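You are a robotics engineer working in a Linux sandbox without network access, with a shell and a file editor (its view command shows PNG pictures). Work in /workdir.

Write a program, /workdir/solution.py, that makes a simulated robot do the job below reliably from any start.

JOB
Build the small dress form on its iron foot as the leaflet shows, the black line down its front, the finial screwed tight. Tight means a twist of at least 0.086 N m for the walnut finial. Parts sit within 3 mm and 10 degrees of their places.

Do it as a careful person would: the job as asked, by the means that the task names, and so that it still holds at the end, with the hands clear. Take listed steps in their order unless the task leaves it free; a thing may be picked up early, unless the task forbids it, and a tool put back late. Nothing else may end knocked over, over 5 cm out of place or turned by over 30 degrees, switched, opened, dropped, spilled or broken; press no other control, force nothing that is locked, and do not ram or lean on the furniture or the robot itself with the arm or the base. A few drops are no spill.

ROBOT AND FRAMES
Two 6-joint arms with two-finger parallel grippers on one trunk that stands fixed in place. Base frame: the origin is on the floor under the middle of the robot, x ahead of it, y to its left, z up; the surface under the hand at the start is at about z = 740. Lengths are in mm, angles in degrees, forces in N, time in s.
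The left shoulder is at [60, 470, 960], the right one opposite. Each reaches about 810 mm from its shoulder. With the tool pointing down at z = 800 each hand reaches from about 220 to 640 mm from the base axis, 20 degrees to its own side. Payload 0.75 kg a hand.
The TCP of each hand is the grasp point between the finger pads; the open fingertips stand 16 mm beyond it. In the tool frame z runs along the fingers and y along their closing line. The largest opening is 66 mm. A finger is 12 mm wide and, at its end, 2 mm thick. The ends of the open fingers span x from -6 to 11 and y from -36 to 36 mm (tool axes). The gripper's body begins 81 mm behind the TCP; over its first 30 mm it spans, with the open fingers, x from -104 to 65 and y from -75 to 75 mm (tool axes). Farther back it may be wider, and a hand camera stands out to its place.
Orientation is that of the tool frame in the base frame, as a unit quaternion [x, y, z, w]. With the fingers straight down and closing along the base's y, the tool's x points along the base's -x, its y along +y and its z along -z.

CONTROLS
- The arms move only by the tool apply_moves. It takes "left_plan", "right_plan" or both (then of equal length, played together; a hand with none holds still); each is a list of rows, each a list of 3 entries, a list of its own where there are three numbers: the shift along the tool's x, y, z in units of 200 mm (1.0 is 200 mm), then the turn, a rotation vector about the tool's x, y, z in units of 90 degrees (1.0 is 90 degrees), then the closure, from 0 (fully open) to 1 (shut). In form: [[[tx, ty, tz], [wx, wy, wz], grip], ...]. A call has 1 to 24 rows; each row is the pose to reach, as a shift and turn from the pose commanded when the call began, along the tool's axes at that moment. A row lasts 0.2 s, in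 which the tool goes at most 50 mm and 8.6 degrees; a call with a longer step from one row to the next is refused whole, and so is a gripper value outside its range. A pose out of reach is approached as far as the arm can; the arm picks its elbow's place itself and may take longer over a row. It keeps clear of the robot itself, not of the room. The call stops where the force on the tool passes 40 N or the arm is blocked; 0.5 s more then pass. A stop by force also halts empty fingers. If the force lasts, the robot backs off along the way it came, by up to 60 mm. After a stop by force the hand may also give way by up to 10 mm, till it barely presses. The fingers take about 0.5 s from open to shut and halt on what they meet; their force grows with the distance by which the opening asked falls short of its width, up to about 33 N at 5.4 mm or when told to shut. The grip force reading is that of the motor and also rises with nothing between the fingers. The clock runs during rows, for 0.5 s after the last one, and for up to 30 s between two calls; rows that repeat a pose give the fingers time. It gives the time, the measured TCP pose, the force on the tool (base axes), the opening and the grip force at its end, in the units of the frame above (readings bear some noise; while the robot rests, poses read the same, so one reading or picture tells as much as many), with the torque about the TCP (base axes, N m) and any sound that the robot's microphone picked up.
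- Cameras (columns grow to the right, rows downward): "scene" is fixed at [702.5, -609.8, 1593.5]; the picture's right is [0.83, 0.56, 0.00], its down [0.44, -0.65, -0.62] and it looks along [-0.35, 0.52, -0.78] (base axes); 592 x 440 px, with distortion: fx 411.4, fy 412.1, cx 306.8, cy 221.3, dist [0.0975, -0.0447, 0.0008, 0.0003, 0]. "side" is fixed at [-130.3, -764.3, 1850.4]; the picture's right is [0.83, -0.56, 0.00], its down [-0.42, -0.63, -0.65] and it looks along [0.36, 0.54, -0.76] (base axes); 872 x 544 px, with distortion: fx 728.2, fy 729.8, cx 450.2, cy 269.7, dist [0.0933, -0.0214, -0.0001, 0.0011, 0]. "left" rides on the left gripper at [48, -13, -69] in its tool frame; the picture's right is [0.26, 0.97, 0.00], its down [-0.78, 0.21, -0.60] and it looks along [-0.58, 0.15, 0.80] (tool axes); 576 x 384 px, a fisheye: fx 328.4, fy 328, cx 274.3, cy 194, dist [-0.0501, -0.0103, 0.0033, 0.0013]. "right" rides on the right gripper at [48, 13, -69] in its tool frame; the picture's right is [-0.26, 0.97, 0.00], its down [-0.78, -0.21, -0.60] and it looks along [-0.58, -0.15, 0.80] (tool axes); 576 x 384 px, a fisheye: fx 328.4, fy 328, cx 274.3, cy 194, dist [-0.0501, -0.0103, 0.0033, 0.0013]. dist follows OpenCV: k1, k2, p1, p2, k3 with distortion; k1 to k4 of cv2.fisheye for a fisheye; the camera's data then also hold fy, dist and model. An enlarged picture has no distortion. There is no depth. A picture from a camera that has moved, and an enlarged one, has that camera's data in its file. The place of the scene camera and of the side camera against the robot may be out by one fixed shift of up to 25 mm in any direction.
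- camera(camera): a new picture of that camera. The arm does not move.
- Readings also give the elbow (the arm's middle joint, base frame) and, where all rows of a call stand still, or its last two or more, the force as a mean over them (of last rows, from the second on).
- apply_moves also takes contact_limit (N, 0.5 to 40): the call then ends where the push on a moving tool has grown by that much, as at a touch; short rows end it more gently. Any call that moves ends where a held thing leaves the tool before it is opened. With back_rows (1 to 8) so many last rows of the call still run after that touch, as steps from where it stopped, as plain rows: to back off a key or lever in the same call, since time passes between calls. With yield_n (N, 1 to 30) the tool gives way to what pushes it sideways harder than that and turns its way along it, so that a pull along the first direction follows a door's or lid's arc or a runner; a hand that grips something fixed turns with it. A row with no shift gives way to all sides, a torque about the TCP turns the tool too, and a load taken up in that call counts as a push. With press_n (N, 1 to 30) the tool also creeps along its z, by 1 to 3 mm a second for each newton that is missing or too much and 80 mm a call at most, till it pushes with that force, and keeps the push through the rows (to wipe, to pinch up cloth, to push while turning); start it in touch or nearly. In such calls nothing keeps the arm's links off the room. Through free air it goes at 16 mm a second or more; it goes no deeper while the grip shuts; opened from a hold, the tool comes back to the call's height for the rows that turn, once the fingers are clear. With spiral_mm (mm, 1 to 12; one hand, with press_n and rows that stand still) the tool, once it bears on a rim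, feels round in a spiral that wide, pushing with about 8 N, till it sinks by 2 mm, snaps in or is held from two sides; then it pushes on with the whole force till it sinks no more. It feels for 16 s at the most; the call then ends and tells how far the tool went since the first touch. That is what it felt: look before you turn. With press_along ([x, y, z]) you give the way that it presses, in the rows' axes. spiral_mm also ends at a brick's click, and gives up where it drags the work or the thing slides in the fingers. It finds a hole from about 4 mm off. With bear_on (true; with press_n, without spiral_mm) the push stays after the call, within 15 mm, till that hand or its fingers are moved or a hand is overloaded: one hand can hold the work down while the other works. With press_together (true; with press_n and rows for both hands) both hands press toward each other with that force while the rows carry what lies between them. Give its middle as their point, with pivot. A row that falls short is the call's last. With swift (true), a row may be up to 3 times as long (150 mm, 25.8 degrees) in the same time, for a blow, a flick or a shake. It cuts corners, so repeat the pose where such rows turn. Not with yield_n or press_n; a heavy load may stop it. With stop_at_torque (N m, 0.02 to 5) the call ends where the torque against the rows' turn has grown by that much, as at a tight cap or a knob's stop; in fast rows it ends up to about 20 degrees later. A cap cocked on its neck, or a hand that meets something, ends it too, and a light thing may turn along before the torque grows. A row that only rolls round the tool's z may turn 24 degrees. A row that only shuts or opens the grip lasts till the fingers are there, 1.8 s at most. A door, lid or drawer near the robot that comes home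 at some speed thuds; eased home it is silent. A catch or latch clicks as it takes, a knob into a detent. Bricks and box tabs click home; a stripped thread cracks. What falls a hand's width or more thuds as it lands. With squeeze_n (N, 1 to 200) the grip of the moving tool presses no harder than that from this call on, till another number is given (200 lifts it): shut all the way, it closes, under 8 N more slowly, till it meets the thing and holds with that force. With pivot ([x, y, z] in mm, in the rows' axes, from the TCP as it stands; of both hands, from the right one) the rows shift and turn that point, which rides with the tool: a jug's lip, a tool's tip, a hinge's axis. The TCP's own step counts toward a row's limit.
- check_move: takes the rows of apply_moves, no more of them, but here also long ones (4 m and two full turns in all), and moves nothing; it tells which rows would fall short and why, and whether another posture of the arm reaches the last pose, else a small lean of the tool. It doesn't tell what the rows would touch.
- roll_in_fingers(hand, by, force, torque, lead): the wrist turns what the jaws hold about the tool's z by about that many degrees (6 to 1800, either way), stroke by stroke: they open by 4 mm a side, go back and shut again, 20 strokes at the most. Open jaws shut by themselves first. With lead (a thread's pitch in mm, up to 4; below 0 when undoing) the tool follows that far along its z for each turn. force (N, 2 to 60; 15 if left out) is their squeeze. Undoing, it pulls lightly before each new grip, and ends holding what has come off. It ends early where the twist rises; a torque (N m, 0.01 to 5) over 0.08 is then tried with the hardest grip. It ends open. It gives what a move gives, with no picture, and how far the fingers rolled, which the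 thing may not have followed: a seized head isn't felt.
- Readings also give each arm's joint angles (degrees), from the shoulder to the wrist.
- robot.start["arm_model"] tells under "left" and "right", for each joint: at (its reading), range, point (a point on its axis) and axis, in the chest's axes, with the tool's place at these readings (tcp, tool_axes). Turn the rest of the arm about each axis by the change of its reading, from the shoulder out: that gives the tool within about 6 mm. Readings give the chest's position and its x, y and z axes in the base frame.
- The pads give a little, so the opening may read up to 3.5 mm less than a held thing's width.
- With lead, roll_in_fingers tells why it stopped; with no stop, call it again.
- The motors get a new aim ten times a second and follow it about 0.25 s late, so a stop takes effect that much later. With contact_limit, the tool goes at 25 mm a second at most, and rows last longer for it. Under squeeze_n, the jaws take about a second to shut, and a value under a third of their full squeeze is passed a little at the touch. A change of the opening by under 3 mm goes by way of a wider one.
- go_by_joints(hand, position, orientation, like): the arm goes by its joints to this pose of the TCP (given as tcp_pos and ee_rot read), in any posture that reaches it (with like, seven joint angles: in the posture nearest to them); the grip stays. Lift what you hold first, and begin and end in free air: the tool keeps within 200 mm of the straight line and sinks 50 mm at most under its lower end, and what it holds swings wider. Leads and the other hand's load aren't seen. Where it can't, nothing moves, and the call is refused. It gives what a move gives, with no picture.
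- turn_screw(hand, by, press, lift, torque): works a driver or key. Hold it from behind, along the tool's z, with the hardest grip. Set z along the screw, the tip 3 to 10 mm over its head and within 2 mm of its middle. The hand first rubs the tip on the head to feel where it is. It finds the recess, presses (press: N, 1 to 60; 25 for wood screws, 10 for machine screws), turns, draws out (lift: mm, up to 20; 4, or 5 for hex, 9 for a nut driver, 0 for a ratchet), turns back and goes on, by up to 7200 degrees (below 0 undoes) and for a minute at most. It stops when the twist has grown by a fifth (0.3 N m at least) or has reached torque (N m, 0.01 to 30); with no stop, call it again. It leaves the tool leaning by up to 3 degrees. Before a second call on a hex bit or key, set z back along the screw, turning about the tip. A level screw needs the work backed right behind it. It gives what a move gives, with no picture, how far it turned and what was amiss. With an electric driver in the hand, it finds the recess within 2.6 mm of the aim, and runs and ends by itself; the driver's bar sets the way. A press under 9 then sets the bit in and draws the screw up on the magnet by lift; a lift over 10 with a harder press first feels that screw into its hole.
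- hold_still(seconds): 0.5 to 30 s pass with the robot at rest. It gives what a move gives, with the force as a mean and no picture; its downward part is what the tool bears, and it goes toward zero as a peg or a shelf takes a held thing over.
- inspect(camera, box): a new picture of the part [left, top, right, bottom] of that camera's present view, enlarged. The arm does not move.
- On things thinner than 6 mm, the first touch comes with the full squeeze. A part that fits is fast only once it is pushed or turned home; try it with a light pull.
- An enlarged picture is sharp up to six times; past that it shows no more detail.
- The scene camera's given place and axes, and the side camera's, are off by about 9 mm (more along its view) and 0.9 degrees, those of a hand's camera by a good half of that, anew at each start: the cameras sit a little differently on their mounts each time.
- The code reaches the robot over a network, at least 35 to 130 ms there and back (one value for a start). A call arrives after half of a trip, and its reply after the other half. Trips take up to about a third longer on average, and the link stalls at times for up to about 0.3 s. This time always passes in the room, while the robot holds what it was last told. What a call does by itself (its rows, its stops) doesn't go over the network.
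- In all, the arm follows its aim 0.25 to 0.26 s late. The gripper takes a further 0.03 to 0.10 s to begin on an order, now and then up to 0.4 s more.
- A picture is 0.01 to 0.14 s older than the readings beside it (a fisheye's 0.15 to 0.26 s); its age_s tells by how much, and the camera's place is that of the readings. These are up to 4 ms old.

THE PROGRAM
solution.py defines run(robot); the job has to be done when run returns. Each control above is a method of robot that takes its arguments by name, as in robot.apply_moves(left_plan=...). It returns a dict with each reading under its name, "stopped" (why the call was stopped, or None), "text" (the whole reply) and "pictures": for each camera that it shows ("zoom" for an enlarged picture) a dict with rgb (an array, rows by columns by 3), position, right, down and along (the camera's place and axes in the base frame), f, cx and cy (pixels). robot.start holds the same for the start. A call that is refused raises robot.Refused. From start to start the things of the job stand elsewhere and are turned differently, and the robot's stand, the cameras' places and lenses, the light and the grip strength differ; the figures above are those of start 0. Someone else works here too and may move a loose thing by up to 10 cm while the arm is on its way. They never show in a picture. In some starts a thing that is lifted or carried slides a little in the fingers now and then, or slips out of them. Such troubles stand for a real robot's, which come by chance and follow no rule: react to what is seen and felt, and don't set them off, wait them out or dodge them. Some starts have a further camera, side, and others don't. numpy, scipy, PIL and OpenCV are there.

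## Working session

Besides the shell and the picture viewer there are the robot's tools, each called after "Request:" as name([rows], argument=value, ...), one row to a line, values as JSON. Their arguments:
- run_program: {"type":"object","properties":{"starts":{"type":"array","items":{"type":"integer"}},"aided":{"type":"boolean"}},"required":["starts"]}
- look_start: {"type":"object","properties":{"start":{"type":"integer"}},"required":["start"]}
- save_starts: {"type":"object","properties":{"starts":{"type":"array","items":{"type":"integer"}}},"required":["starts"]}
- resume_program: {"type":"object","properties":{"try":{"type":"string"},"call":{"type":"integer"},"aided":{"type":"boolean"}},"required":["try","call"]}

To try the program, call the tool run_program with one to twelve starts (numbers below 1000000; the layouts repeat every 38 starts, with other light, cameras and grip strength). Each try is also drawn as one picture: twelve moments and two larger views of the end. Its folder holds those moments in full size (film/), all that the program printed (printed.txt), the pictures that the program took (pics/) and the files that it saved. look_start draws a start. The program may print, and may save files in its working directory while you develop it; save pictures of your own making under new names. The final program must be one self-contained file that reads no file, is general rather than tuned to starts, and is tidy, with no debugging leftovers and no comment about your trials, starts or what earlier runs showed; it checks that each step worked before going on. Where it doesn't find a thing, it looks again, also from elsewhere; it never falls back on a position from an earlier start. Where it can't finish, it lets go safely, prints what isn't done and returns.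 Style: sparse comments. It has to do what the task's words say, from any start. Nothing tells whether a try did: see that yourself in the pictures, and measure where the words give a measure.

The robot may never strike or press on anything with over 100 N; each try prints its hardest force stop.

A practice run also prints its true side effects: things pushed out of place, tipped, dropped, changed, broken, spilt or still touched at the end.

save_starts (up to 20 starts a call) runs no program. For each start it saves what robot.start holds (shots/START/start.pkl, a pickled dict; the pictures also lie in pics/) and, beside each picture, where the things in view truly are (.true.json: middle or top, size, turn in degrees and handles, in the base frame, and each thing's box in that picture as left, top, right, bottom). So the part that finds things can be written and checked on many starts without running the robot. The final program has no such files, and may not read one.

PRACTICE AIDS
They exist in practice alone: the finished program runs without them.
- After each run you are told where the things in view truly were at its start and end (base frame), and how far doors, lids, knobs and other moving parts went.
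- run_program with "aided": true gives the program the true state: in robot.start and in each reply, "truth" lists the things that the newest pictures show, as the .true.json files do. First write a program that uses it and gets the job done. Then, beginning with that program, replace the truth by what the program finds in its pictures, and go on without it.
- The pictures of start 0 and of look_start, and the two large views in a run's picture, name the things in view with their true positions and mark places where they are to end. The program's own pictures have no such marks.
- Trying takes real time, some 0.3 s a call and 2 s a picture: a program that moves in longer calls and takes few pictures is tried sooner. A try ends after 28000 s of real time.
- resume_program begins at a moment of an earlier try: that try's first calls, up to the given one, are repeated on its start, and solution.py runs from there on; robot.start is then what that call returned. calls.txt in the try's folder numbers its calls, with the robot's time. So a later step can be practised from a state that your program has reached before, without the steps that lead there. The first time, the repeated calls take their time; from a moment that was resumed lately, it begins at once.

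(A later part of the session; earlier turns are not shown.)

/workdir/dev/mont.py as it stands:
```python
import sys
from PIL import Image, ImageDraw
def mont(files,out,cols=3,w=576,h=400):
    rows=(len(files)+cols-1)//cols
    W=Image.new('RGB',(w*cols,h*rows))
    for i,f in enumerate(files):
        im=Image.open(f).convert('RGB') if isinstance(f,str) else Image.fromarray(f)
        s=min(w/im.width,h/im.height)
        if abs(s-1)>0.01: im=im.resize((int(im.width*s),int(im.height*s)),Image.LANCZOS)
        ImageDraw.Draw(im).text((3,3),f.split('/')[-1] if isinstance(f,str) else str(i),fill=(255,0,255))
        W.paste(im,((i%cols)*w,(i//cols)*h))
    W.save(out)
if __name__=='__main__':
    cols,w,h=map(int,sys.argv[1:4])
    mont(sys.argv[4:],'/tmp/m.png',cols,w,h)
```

Request:
resume_program(try="008_start7", call=526)

```text
start 7: the program ran to its end; ended at 896 s after 23 calls; force stops 0; side effects: none; picture: runs/010_start7/film.png
truly, at the start (base frame, mm): black iron foot middle [501.0, 62.0, 763.0], turned -9.0 degrees; walnut column middle [453.0, 440.0, 781.0], turned 10.0 degrees; walnut hem plate middle [589.0, 180.0, 760.0], turned 0.0 degrees; linen hem section middle [335.0, -283.0, 765.0], turned 8.0 degrees; linen hip section middle [478.0, 354.0, 765.0], turned -177.0 degrees; linen belly section middle [529.0, -122.0, 765.0], turned 159.0 degrees; linen waist section middle [341.0, 334.0, 765.0], turned 151.0 degrees; linen rib section middle [462.0, -318.0, 763.0], turned -20.0 degrees; linen bust section middle [600.0, 305.0, 765.0], turned 21.0 degrees; linen shoulder section middle [355.0, -82.0, 765.0], turned 170.0 degrees; linen neck middle [474.0, -194.0, 769.0], turned 146.0 degrees; silver neck ring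 middle [324.0, -195.0, 754.0], turned 66.0 degrees; walnut finial middle [350.0, 143.0, 761.0], turned -94.0 degrees; dress form work board middle [461.0, 84.0, 744.0], turned -94.0 degrees
truly, at the end (base frame, mm): black iron foot middle [439.0, 234.0, 763.0], turned -10.0 degrees; walnut column middle [472.0, 180.0, 770.0], turned 41.0 degrees; walnut hem plate middle [445.0, 136.0, 764.0], turned 94.0 degrees; linen hem section middle [513.0, 137.0, 777.0], turned 57.0 degrees; linen hip section middle [546.0, 121.0, 776.0], turned 66.0 degrees; linen belly section middle [569.0, 111.0, 773.0], turned 66.0 degrees; linen waist section middle [604.0, 95.0, 771.0], turned 66.0 degrees; linen rib section middle [660.0, 61.0, 773.0], turned 5.0 degrees; linen bust section middle [661.0, 37.0, 764.0], turned 5.0 degrees; linen shoulder section middle [663.0, 12.0, 757.0], turned 7.0 degrees; linen neck middle [666.0, -22.0, 754.0], turned 5.0 degrees; silver neck ring middle [667.0, -27.0, 754.0], turned -175.0 degrees; walnut finial middle [668.0, -47.0, 754.0], turned -175.0 degrees; dress form work board middle [461.0, 84.0, 744.0], turned -94.0 degrees; dress form leaflet middle [804.0, 78.0, 873.0], turned -91.0 degrees
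```

```bash
cd /workdir; cat /tmp/survey.txt; ls runs | tail -1; grep -v -E "^(right_|chest|left_elbow|left_ee|left_grip)" runs/010*/log.txt | cut -c1-260 | sed 's/  */ /g'
```

```text
0 t 17.9 board [-0.62 -0.24] 0.0 table 741.0 
10 t 17.4 board [2.44 2.91] 0.3 table 739.4 
13 t 18.9 board [-1.39  2.71] 0.3 table 737.1 
2 t 19.4 board [ 2.54 -4.43] -0.5 table 742.9 
4 t 14.9 board [ 2.96 -1.46] -0.0 table 741.0 
7 t 18.6 board [-3.04 -5.2 ] 0.2 table 740.7 foot:3,Y-104,T0/0
8 t 11.0 board [-5.61 -3.97] -0.4 table 741.2 belly:10,Y-0,T14/14 rib:9,Y0,T0/0 neck:11,Y0,T0/0
9 t 11.4 board [ 5.11 -3.15] -0.0 table 739.6 
1 t 15.4 board [ 0.29 -2.55] 0.1 table 743.0 
6 t 18.5 board [-3.54  1.36] 0.0 table 740.6 
010_start7
 0.0 c0 == TAKE finial left grip(z15 y311 l0 o49) [335.5 87. 748.9]
 784.4 c2 look 1 left finial q0.87 s1.00 [ 1.1 1.3 -0.1] [ 0.8 -1.4 1.3]
 789.0 c5 closed w 24.4 [ 1.2 0.7 -0.7] [ 0.2 -0.3 -0.3]
 794.7 c9 look 2 left finial q0.80 s0.67 [ 0.4 -0.3 -0.2] [ 0.2 0.4 -0.9]
 795.9 c10 trim [ 1.4 0.2 -0.5] [-1.3 -0.9 14.2] [ 0.2 0.1 -0.2]
 796.8 c11 trim [ 0.7 0.7 -0.5] [-0.3 -0.6 13.5] [ 0.2 -0.1 -0.2]
 797.6 c12 in hand [ 0.6 -0.1 23.5]
 797.6 c13 watch 3
 799.2 c14 lower 5 0.0 [0.6 0.1 5.9] [1.1 0.9 0.4]
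 802.8 c15 lower 4 3 [-0.4 -0.3 4.9] [1.4 1.3 0.2]
 802.8 c16 look 4 left finial q0.75 s0.65 [ 0.2 0. -0.5] [-0.1 0.4 0.2]
 802.8 c17 watch 5
 830.6 c18 time: 830.6
left_tcp_pos: [446.2, 225.4, 1065.2]
left_wrist_force: [-3.1, 2.6, -1.9]
left_mean force: [-3.27, 2.28, -1.89]
left_wrist_torque: [-0.01, -0.01, 0.01]
left_width: 38.9
left_joint angles: [34.5, 20.9, 0.0, 60.4, -5.1, 99.4, 4.2]
fingers rolled: 360.0
strokes: 4 [ 3.2 -1.8 6.1] [2. 2.5 1.6] ['stopped', 'text', 'time', 'left_tcp_pos', 'left_ee_rot', 'left_wrist_force', 'left_mean force', 'left_wrist_torque', 'left_width', 'left_grip_force', 'left_joint angles', 'left_elbow', 'right_tcp_pos', 'right_ee_rot'
 830.6 c19 look 6 left finial NONE
 830.6 c20 watch 7
 895.8 c21 STOPPED roll_in_fingers the grip shut on nothing
 895.8 c21 SOUND heard: thud, thud
 895.8 c21 time: 895.8
left_tcp_pos: [449.8, 221.2, 1063.5]
left_wrist_force: [0.8, 0.0, 0.6]
left_mean force: [0.94, -0.45, 0.4]
left_wrist_torque: [0.04, 0.04, -0.02]
left_width: 0.0
left_joint angles: [34.7, 22.0, 0.0, 59.0, -4.9, 99.5, 37.5]
heard: thud, thud
fingers rolled: 870.0
strokes: 6
stopped: the grip shut on nothing [ 6.8 -6.2 4.5] [ 1.9 2. 34.7] ['stopped', 'text', 'time', 'left_tcp_pos', 'left_ee_rot', 'left_wrist_force', 'left_mean force', 'left_wrist_torque', 'left_width', 'left_grip_force', 'left_joint angles', 'left_elbow', 'righ
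 895.8 c22 look 8 left finial NONE
 895.8 c23 watch 9
 895.8 c23 END cpu 1 wall 296
```

```bash
cd /workdir/runs/010_start7/v; python3 /workdir/dev/mont.py 4 400 330 002*.jpg 003*.jpg 004*.jpg 005*.jpg 006*.jpg 007*.jpg 008*.jpg 009*.jpg
```

```text
(no output)
```

View /tmp/m.png

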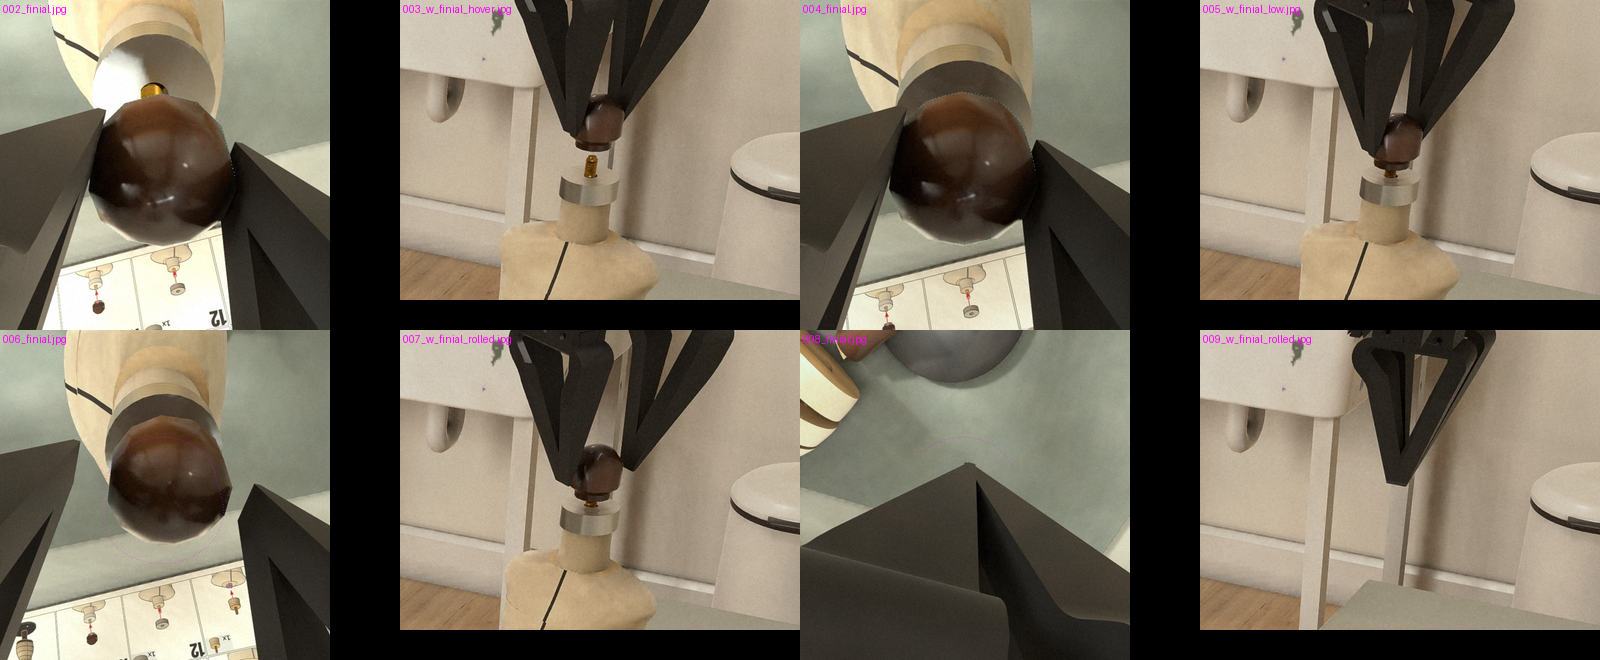

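```bash
cd /workdir; ls; ls dev src runs; wc -l src/*.py dev/*.py
```

```text
dev
pics
runs
shots
solution.py
src
start0
dev:
a_geom.py
base0.py
build.py
common.py
e1.py
e2.py
e3.py
ed.py
hooks.py
kin.py
lib.py
mock.sh
mont.py
sf.pkl
shapefit.py
t_mock.py
t_plan.py
t_scan.py
t_survey.py
w.py
x1.py

runs:
002_start0
003_start0
004_start0
005_start0
005_start114
005_start38
005_start76
006_start0
006_start1
006_start10
006_start11
006_start13
006_start14
006_start17
006_start2
006_start4
006_start6
006_start7
006_start9
007_start0
007_start1
007_start6
008_start0
008_start10
008_start13
008_start2
008_start4
008_start7
008_start8
008_start9
009_start7
010_start7

src:
a_geom.py
b_parts.py
c_vision.py
d_arm.py
e_bench.py
f_plan.py
g_job.py
   173 src/a_geom.py
   114 src/b_parts.py
   250 src/c_vision.py
   158 src/d_arm.py
   278 src/e_bench.py
   309 src/f_plan.py
   412 src/g_job.py
   248 dev/a_geom.py
    90 dev/base0.py
     5 dev/build.py
    25 dev/common.py
    32 dev/e1.py
    25 dev/e2.py
    52 dev/e3.py
     7 dev/ed.py
   149 dev/hooks.py
    28 dev/kin.py
  1694 dev/lib.py
    15 dev/mont.py
   127 dev/shapefit.py
    74 dev/t_mock.py
    49 dev/t_plan.py
    22 dev/t_scan.py
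    36 dev/t_survey.py
     1 dev/w.py
    19 dev/x1.py
  4392 total
```

```bash
cd /workdir; cat src/g_job.py
```

```text
# ---------------------------------------------------------------- the job

class Job:
    def __init__(self, robot):
        self.robot = robot
        self.arms = [Arm(robot, "left"), Arm(robot, "right")]
        self.fixed = [Camera(robot, name) for name in ("scene", "side") if name in robot.start["pictures"]]
        self.bench = Bench(self.arms)
        self.plan = Planner(self.bench)
        self.kit = self.bench.kit
        self.built, self.measured, self.centred = 1, False, False

    def go(self, arm, target):
        """Takes an arm to a posture, or its tool to a pose."""
        q = arm.solve(target) if target is not None and target.ndim == 2 else target
        if q is None:
            raise Trouble(f"a pose is out of the {arm.side} arm's reach")
        arm.travel(self.plan.route(arm, q))

    def park(self, arm):
        if np.abs(arm.aim - PARK)[:3].max() > 10:
            self.go(arm, np.r_[PARK[:5], arm.aim[5].clip(-60, 60)])

    # ------------------------------------------------------------ looking

    def survey(self):
        bench = self.bench
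        for arm in self.arms:
            arm.reset(PARK)
        fits = []
        for camera in self.fixed:
            fits = fits or [fit for _, fit in bench.scan(camera.take((450, 0, bench.table), 650), self.kit[:1])]
        middle, views = max(fits, key=lambda fit: fit.quality).pose[1, 3] if fits else 0, []
        for arm, side in zip(self.arms, (1, -1)):
            for x, y, roll in ((380, 330, -40), (530, 300, 20), (510, 60, 80), (390, 80, 140)):
                point = np.array([x, middle + side * y, bench.table])
                q = self.plan.gaze(arm, point, 390, -side * roll)
                if q is not None:
                    arm.travel([q])
                    views.append(arm.camera.take(point, 235))
            arm.travel([np.r_[PARK[:5], arm.aim[5].clip(-60, 60)]])
        bench.digest(views)
        bench.find_leaflet(self.fixed)
        self.hunt(bench.missing())

    def hunt(self, parts, near=None):
        """Looks until those parts are found: round the given point, then from every camera all over the board."""
        bench = self.bench
        spots = list(apply(bench.board.pose, [(x, y, 0) for y in (-360, -120, 120, 360) for x in (-110, 110)]))
        looks = [(camera, spot) for camera in (*self.fixed, None) for spot in spots]
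        if near is not None:
            looks.sort(key=lambda look: norm(look[1] - near) + 200 * (look[0] is None))
            looks = [(camera, near) for camera in (None, *self.fixed)] + looks
        for camera, spot in looks:
            if all(part.pose is not None for part in parts):
                return
            view = camera.take(spot, 175) if camera else self.hover_view(spot)
            if view:
                hits = bench.scan(view, bench.missing(), 250)
                if near is not None and all(fit.quality < SURE for _, fit in hits):
                    hits += bench.scan(view, parts, 250, tumbled=True)
                bench.adopt([(view, *hit) for hit in hits], 3 if near is None else 8)
        for part in parts:
            part.missed_at = None

    def hover_view(self, point):
        arm = min(self.arms, key=lambda a: norm(a.shoulder - point))
        self.park(self.plan.other(arm))
        q = self.plan.gaze(arm, point, 330, aside=30)
        if q is None:
            return None
        arm.closure = 0.0
        self.go(arm, q)
        return arm.camera.take(point, 180)

    def look_at(self, camera, part, T, radius=14, doubt=(6, 6, 6, 5, 5, 10), blockers=()):
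        """A close look at a part that should be near pose T: the view and the fit, if any."""
        view = camera.take(apply(T, part.middle), part.radius + radius + 4)
        yaws = range(0, 360, 15) if part.keyed and part.round else (0, 12, -12, 180) if part.keyed else (0,)
        return view, self.bench.spot(view, part, [T @ spin(yaw) for yaw in yaws], radius, doubt, blockers)

    def check_load(self, arm):
        """Measures how the held part sits in the fingers."""
        if arm.width < 5:
            raise Trouble(f"the {arm.load.name} is not in the fingers")
        fit = (self.look_at(arm.camera, arm.load, arm.load_pose, 9, (3, 2, 3, 3, 3, 6))[1]
               or self.look_at(arm.camera, arm.load, arm.load_pose, 22, (8, 8, 12, 10, 10, 10))[1])
        if fit:
            arm.grip = inv(fit.pose) @ arm.tool
        return fit

    # ------------------------------------------------------------ handling

    def close_on(self, arm, part, grip):
        """Looks at a part from just above it, goes down and shuts the fingers on it."""
        self.park(self.plan.other(arm))
        arm.closure = 0.0
        self.go(arm, backed(part.pose @ grip.pose, STANDOFF))
        planned = part.pose
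        view, fit = self.look_at(arm.camera, part, planned)
        if not fit:
            part.missed_at = part.centre
            self.lose(part, part.centre)
            raise Trouble(f"the {part.name} is not where it was")
        self.bench.note(view, part, fit)
        if part.round:
            grip.pose = spin(-turn_of(inv(planned) @ part.pose)[2]) @ grip.pose
        tool = part.pose @ grip.pose
        if (norm(gap(planned, part.pose)[0]) > 8 or norm(gap(arm.tool, tool)[1]) > 8) \
                and self.plan.reaches(arm, part.pose, grip, self.bench.standing(part)) is None:
            raise Trouble(f"the {part.name} lies differently")
        arm.closure = 1 - grip.opening / OPENING
        arm.glide(backed(tool, 26), 20)
        arm.learn()
        arm.glide(tool, 9)
        arm.learn()
        if norm(gap(arm.tool, tool)[0] * [1, 1, 1.5]) > 2:
            arm.glide(tool)
        arm.shut()
        arm.aim = arm.joints

    def lose(self, part, near):
        self.bench.forget(part)
        part.last_seen = np.r_[near[:2], self.bench.table]

    def pick(self, arm, part, grip):
        self.close_on(arm, part, grip)
        held = inv(arm.tool) @ part.pose
        arm.load, arm.grip = part, inv(placed(inv(grip.pose), grip.point, apply(held, grip.point) * [1, 0, 1]))
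        self.lose(part, part.centre)
        if arm.width < 5:
            raise Trouble(f"the fingers missed the {part.name}")
        arm.glide(moved(arm.tool, UP * 35 - heading(arm.aim[0]) * 6), 18, 0)

    def put(self, arm, T):
        self.go(arm, moved(T @ arm.grip, UP * 30 - heading(arm.ik(T @ arm.grip)[0]) * 5))
        planned = arm.grip
        self.check_load(arm)
        if arm.solve(raised(T, 8) @ arm.grip) is None:
            arm.grip = planned
        arm.glide(raised(T, 8) @ arm.grip)
        arm.learn()
        arm.glide(raised(T, -1.5) @ arm.grip, 5)
        self.release(arm, T)

    def release(self, arm, T, clear=STANDOFF):
        part, arm.load = arm.load, None
        part.pose = T
        arm.open(arm.width + 14)
        arm.aim = arm.joints
        arm.glide(backed(arm.tool, clear), 15, 0)
        arm.open()
        arm.learn()

    def relocate(self, part, for_later=False):
        """Brings a part to where the builder can take it, or else makes room for that."""
        plan, wanted = self.plan, part
        move = plan.relocation(part, for_later) or for_later and plan.relocation(part, False)
        if not move:
            spot, size = (plan.dock, 50) if plan.within_reach(part, self.bench.standing(part)) else (part.centre, 70)
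            loose = [p for p in self.kit[self.built:] if p is not part and p.pose is not None]
            for other in sorted(loose, key=lambda p: across(p.centre, spot)):
                if not move and across(other.centre, spot) < size + other.half.mean():
                    part, move = other, plan.relocation(other, True)
        if not move:
            plan.berth = max(plan.berth - 13, 4)
            raise Trouble(f"no arm can bring the {wanted.name} within reach")
        self.carry(part, *move)

    def carry(self, part, arm, grip, T):
        planned = grip.pose
        self.pick(arm, part, grip)
        self.put(arm, T @ planned @ inv(grip.pose))

    def slide_foot(self):
        """The foot is too heavy to lift: it is drawn along the board by its boss."""
        foot, plan, arm = self.kit[0], self.plan, self.plan.builder
        grip = plan.hauling_grip()
        self.close_on(arm, foot, grip)
        path = plan.haul(grip)
        self.lose(foot, (foot.centre + plan.site[:3, 3]) / 2)
        arm.follow(path)
        arm.follow([arm.joints])
        arm.load = foot
        self.release(arm, plan.site)
        view, fit = self.look_at(arm.camera, foot, foot.pose, 25)
        if not fit:
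            self.lose(foot, foot.last_seen)
            raise Trouble("the foot did not come along")
        self.bench.note(view, foot, fit)

    # ------------------------------------------------------------ joining

    @property
    def top(self):
        return self.kit[self.built - 1]

    def seat(self):
        return raised(self.top.pose, self.top.height)

    def restack(self, T):
        """Sets the poses of the built parts from that of the top one."""
        upright = levelled(T) if self.top.keyed else self.plan.site
        T = placed(upright, UP * self.top.top, apply(T, UP * self.top.top))
        for k in reversed(range(self.built)):
            self.kit[k].pose = self.plan.site = T
            T = raised(T, -self.kit[k - 1].height)
        self.measured = True

    def see_top(self, roll=None):
        """The pose of the top part as the builder sees it, from where it is or from above with the wrist so rolled."""
        arm, top = self.plan.builder, self.top
        if roll is not None:
            arm.closure = 0.0
            point = top.pose[:3, 3] + UP * (top.top + 40)
            self.go(arm, hinge("z", bearing(point - arm.shoulder) - roll, point) @ hinge("y", 180))
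        _, fit = self.look_at(arm.camera, top, top.pose, 14, (4, 4, 4, 2.5, 2.5, 6))
        if not fit or tilt_of(fit.pose) > 8:
            self.lose(top, top.centre)
            self.built = max(self.built - 1, 1)
            raise Trouble(f"the {top.name} is not in its place")
        return fit.pose

    def measure_stack(self):
        """The first time, two opposite looks also tell just where the camera sits beside the wrist's axis."""
        arm = self.plan.builder
        self.park(self.plan.other(arm))
        if self.centred:
            return self.restack(self.see_top(arm.aim[5].clip(-90, 90)))
        roll = math.copysign(90, arm.aim[5])
        first, second = self.see_top(roll), self.see_top(-roll)
        half = (apply(first, UP * self.top.height) - apply(second, UP * self.top.height)) * [0.5, 0.5, 0]
        trace("centred", half, *gap(first, second))
        arm.camera.mount[:3, 3] += half @ arm.tool[:3, :3]
        self.centred = True
        self.restack(moved(second, half))

    def nudge(self, arm, T, height):
        """The turns of shoulder and wrist that bring the held part to a height over pose T. The other joints have
        too much friction for small moves."""
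        here, steps = arm.load_pose, np.eye(6)[[1, 3, 4, 5]]
        rates = [np.concatenate(gap(here, arm.fk(arm.joints + step) @ inv(arm.grip)))[[0, 1, 2, 5]] for step in steps]
        miss = np.concatenate(gap(here, raised(T, height)))[[0, 1, 2, 5]] * [1, 1, 1, arm.load.name != "ring"]
        return np.linalg.solve(np.transpose(rates), miss).clip(-4, 4) @ steps

    def line_up(self, arm, T, entry):
        """Sets the wrist so that lowering the shoulder alone will bring the held part onto the peg."""
        arm.relax()
        for gain in (0.9, 0.6):
            turns = self.nudge(arm, T, entry) * WRIST
            trace("trim", turns[3:] * 3.8, *gap(T, arm.load_pose))
            if norm(turns[3:5]) < 0.17 and abs(turns[5]) < 1:
                return
            arm.follow([arm.aim + gain * turns], 0)

    def lower(self, arm, T, height, stir=0.0, steer=False):
        """Steering, the wrist keeps the part on the axis; stirring, it works it down the peg's chamfer."""
        turns = self.nudge(arm, T, max(height, 0))
        goal = np.where(SHOULDER, arm.joints + self.nudge(arm, T, height), arm.aim)
        goal = np.where(WRIST * steer, arm.joints + turns, goal)
        circles = [goal + WRIST * (self.nudge(arm, moved(T, stir * heading(a), UP * 0.7 * stir * heading(1.5 * a)[1]),
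                                              max(height, 0)) - turns) for a in range(0, 600, 60) if stir]
        arm.follow([*np.linspace(arm.aim, goal, 4)[1:], *circles, goal], 0)
        trace("lower", height, stir, *gap(T, arm.load_pose))
        return arm.load_pose[2, 3] - T[2, 3]

    def engage(self, arm):
        """Feels the held part onto the peg or stud, with so little force that a miss does no harm."""
        part, top = arm.load, self.top
        entry = 10 if part.name == "finial" else top.top - top.height
        turn = spin(0)
        if part.name in ("ring", "finial"):
            turn = spin(arm.ik(self.seat() @ arm.grip)[5] - arm.aim[5].clip(-90, 90))
        self.go(arm, raised(self.seat() @ turn, entry + 24) @ arm.grip)
        for dx, dy in ((0, 0), (0, 0), (2, 0), (-2, 0), (0, 2), (0, -2)):
            aim = moved(self.seat() @ turn, (dx, dy, 0))
            arm.glide(raised(aim, entry + 12) @ arm.grip, 7)
            arm.learn()
            if not self.check_load(arm) or arm.solve(aim @ arm.grip) is None or tilt_of(arm.load_pose) > 20:
                raise Trouble(f"the {part.name} has shifted in the fingers")
            arm.glide(raised(aim, entry + 4) @ arm.grip, 4, 0)
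            self.line_up(arm, aim, entry)
            if part.name == "finial":
                return aim
            for depth, stir in ((5, 0), (6, 3), (9, 5)):
                if self.lower(arm, aim, entry - depth, stir) < entry - 3:
                    self.check_load(arm)
                    trace("engaged?", *gap(aim, arm.load_pose))
                    if tilt_of(arm.load_pose) > 6:
                        break
                    if arm.load_pose[2, 3] - aim[2, 3] < entry - 2.8:
                        return aim
            watch(self, "missed")
            arm.glide(raised(arm.tool, 16))
            arm.learn()
        raise Trouble(f"the {part.name} does not go on")

    def mount(self, part, grip):
        arm = self.plan.builder
        self.pick(arm, part, grip)
        if part.name == "neck":
            self.find_socket(arm)
        seat = self.engage(arm)
        if part.name == "finial":
            return self.screw(arm, seat)
        if part.name == "ring":
            arm.glide(raised(seat, 4) @ arm.grip, 3, 0)
        self.lower(arm, seat, -1, steer=True)
        if self.lower(arm, seat, -9, steer=True) > 1.8:
            self.lower(arm, seat, -16, 3, steer=True)
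        arm.relax()
        arm.follow([arm.aim], 0)
        self.release(arm, seat, 42)
        self.built += 1
        T = self.see_top()
        trace("SEATED", part.name, *gap(seat, T))
        self.restack(T)

    def find_socket(self, arm):
        """Shows the underside of the held neck to the other hand's camera, since only its socket tells its front."""
        other, neck = self.plan.other(arm), arm.load
        side = np.sign(arm.shoulder[1])
        self.go(arm, arm.solve(hinge("z", -side * 90, (330, side * 70, self.bench.table + 300)) @ hinge("y", 90)))
        T = arm.load_pose
        self.go(other, self.plan.gaze(other, T[:3, 3], 200, slant=60,
                                      azimuth=wrap(bearing(T[:3, 2]) - bearing(T[:3, 3] - other.shoulder))))
        view = other.camera.take(T[:3, 3], 40)
        fit = self.bench.spot(view, neck, [T @ spin(yaw) for yaw in range(0, 360, 10)], 15,
                              blockers=[(FINGER, F, 1.0) for F in finger_poses(arm.tool, arm.width)])
        _looked(self, (view, fit), other.camera, neck, T)
        if fit:
            arm.grip = spin(-yaw_of(inv(T) @ fit.pose)) @ arm.grip
        self.park(other)

    def screw(self, arm, seat):
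        checkpoint(self, "screw")
        for _ in range(6):
            reply = arm.read(self.robot.roll_in_fingers(hand=arm.side, by=720, force=15, torque=0.12, lead=1))
            trace(reply["text"], *gap(seat, arm.load_pose))
            watch(self, "rolled")
        self.built += 1
        arm.lose_track()
        self.release(arm, seat)

    def step(self):
        plan, foot, part = self.plan, self.kit[0], self.kit[self.built]
        for missing in self.bench.missing():
            if missing in (foot, part) or missing.last_seen is not None:
                self.hunt([missing], missing.last_seen)
            if missing.pose is None and missing in (foot, part):
                raise Trouble(f"the {missing.name} is not to be seen")
            missing.last_seen = None
        if plan.site is None:
            plan.choose_site()
        if self.built == 1 and (blocker := plan.in_the_way()):
            self.relocate(blocker, for_later=True)
        elif plan.foot_astray():
            self.slide_foot()
        elif not self.measured:
            self.measure_stack()
        elif grip := plan.mounting_grip(part, part.pose):
            self.mount(part, grip)
        else:
            self.relocate(part)

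    def free_hand(self, arm):
        """After a mishap: gets clear, and lays down what the fingers still hold."""
        arm.relax()
        if arm.astray or arm.closure > 0:
            if not arm.load:
                arm.open(arm.width + 14)
            if arm.solve(backed(arm.tool, 45)) is not None:
                arm.glide(backed(arm.tool, 45))
        if arm.astray:
            arm.reset(arm.joints)
        if arm.load and arm.width < 5:
            self.lose(arm.load, arm.tool[:3, 3])
            arm.load = None
        if arm.load:
            grip = Grip(arm.load.middle, bearing(arm.grip[:3, 1]) - 90, 0, arm.width)
            grip.pose = arm.grip
            settings = (self.plan.settings(arm, arm.load, [grip], arm.load_pose, upright=u) for u in (True, False))
            for _, T in itertools.chain(*settings):
                return self.put(arm, T)
            raise Trouble(f"there is no place for the {arm.load.name}")

    def work(self):
        self.survey()
        setbacks, unsettled = 0, False
        for _ in range(MOST_STEPS):
            try:
                if unsettled:
                    for arm in self.arms:
                        self.free_hand(arm)
                unsettled = False
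                if self.built == len(self.kit) or setbacks > MOST_SETBACKS:
                    return
                checkpoint(self, "step")
                self.step()
            except Trouble as trouble:
                trace("TROUBLE", trouble)
                setbacks, unsettled, self.measured = setbacks + 1, True, False


SHOULDER, WRIST = np.array([0, 1, 0, 0, 0, 0]), np.array([0, 0, 0, 1, 1, 1])
MOST_STEPS, MOST_SETBACKS = 60, 6


def run(robot):
    Job(robot).work()
```

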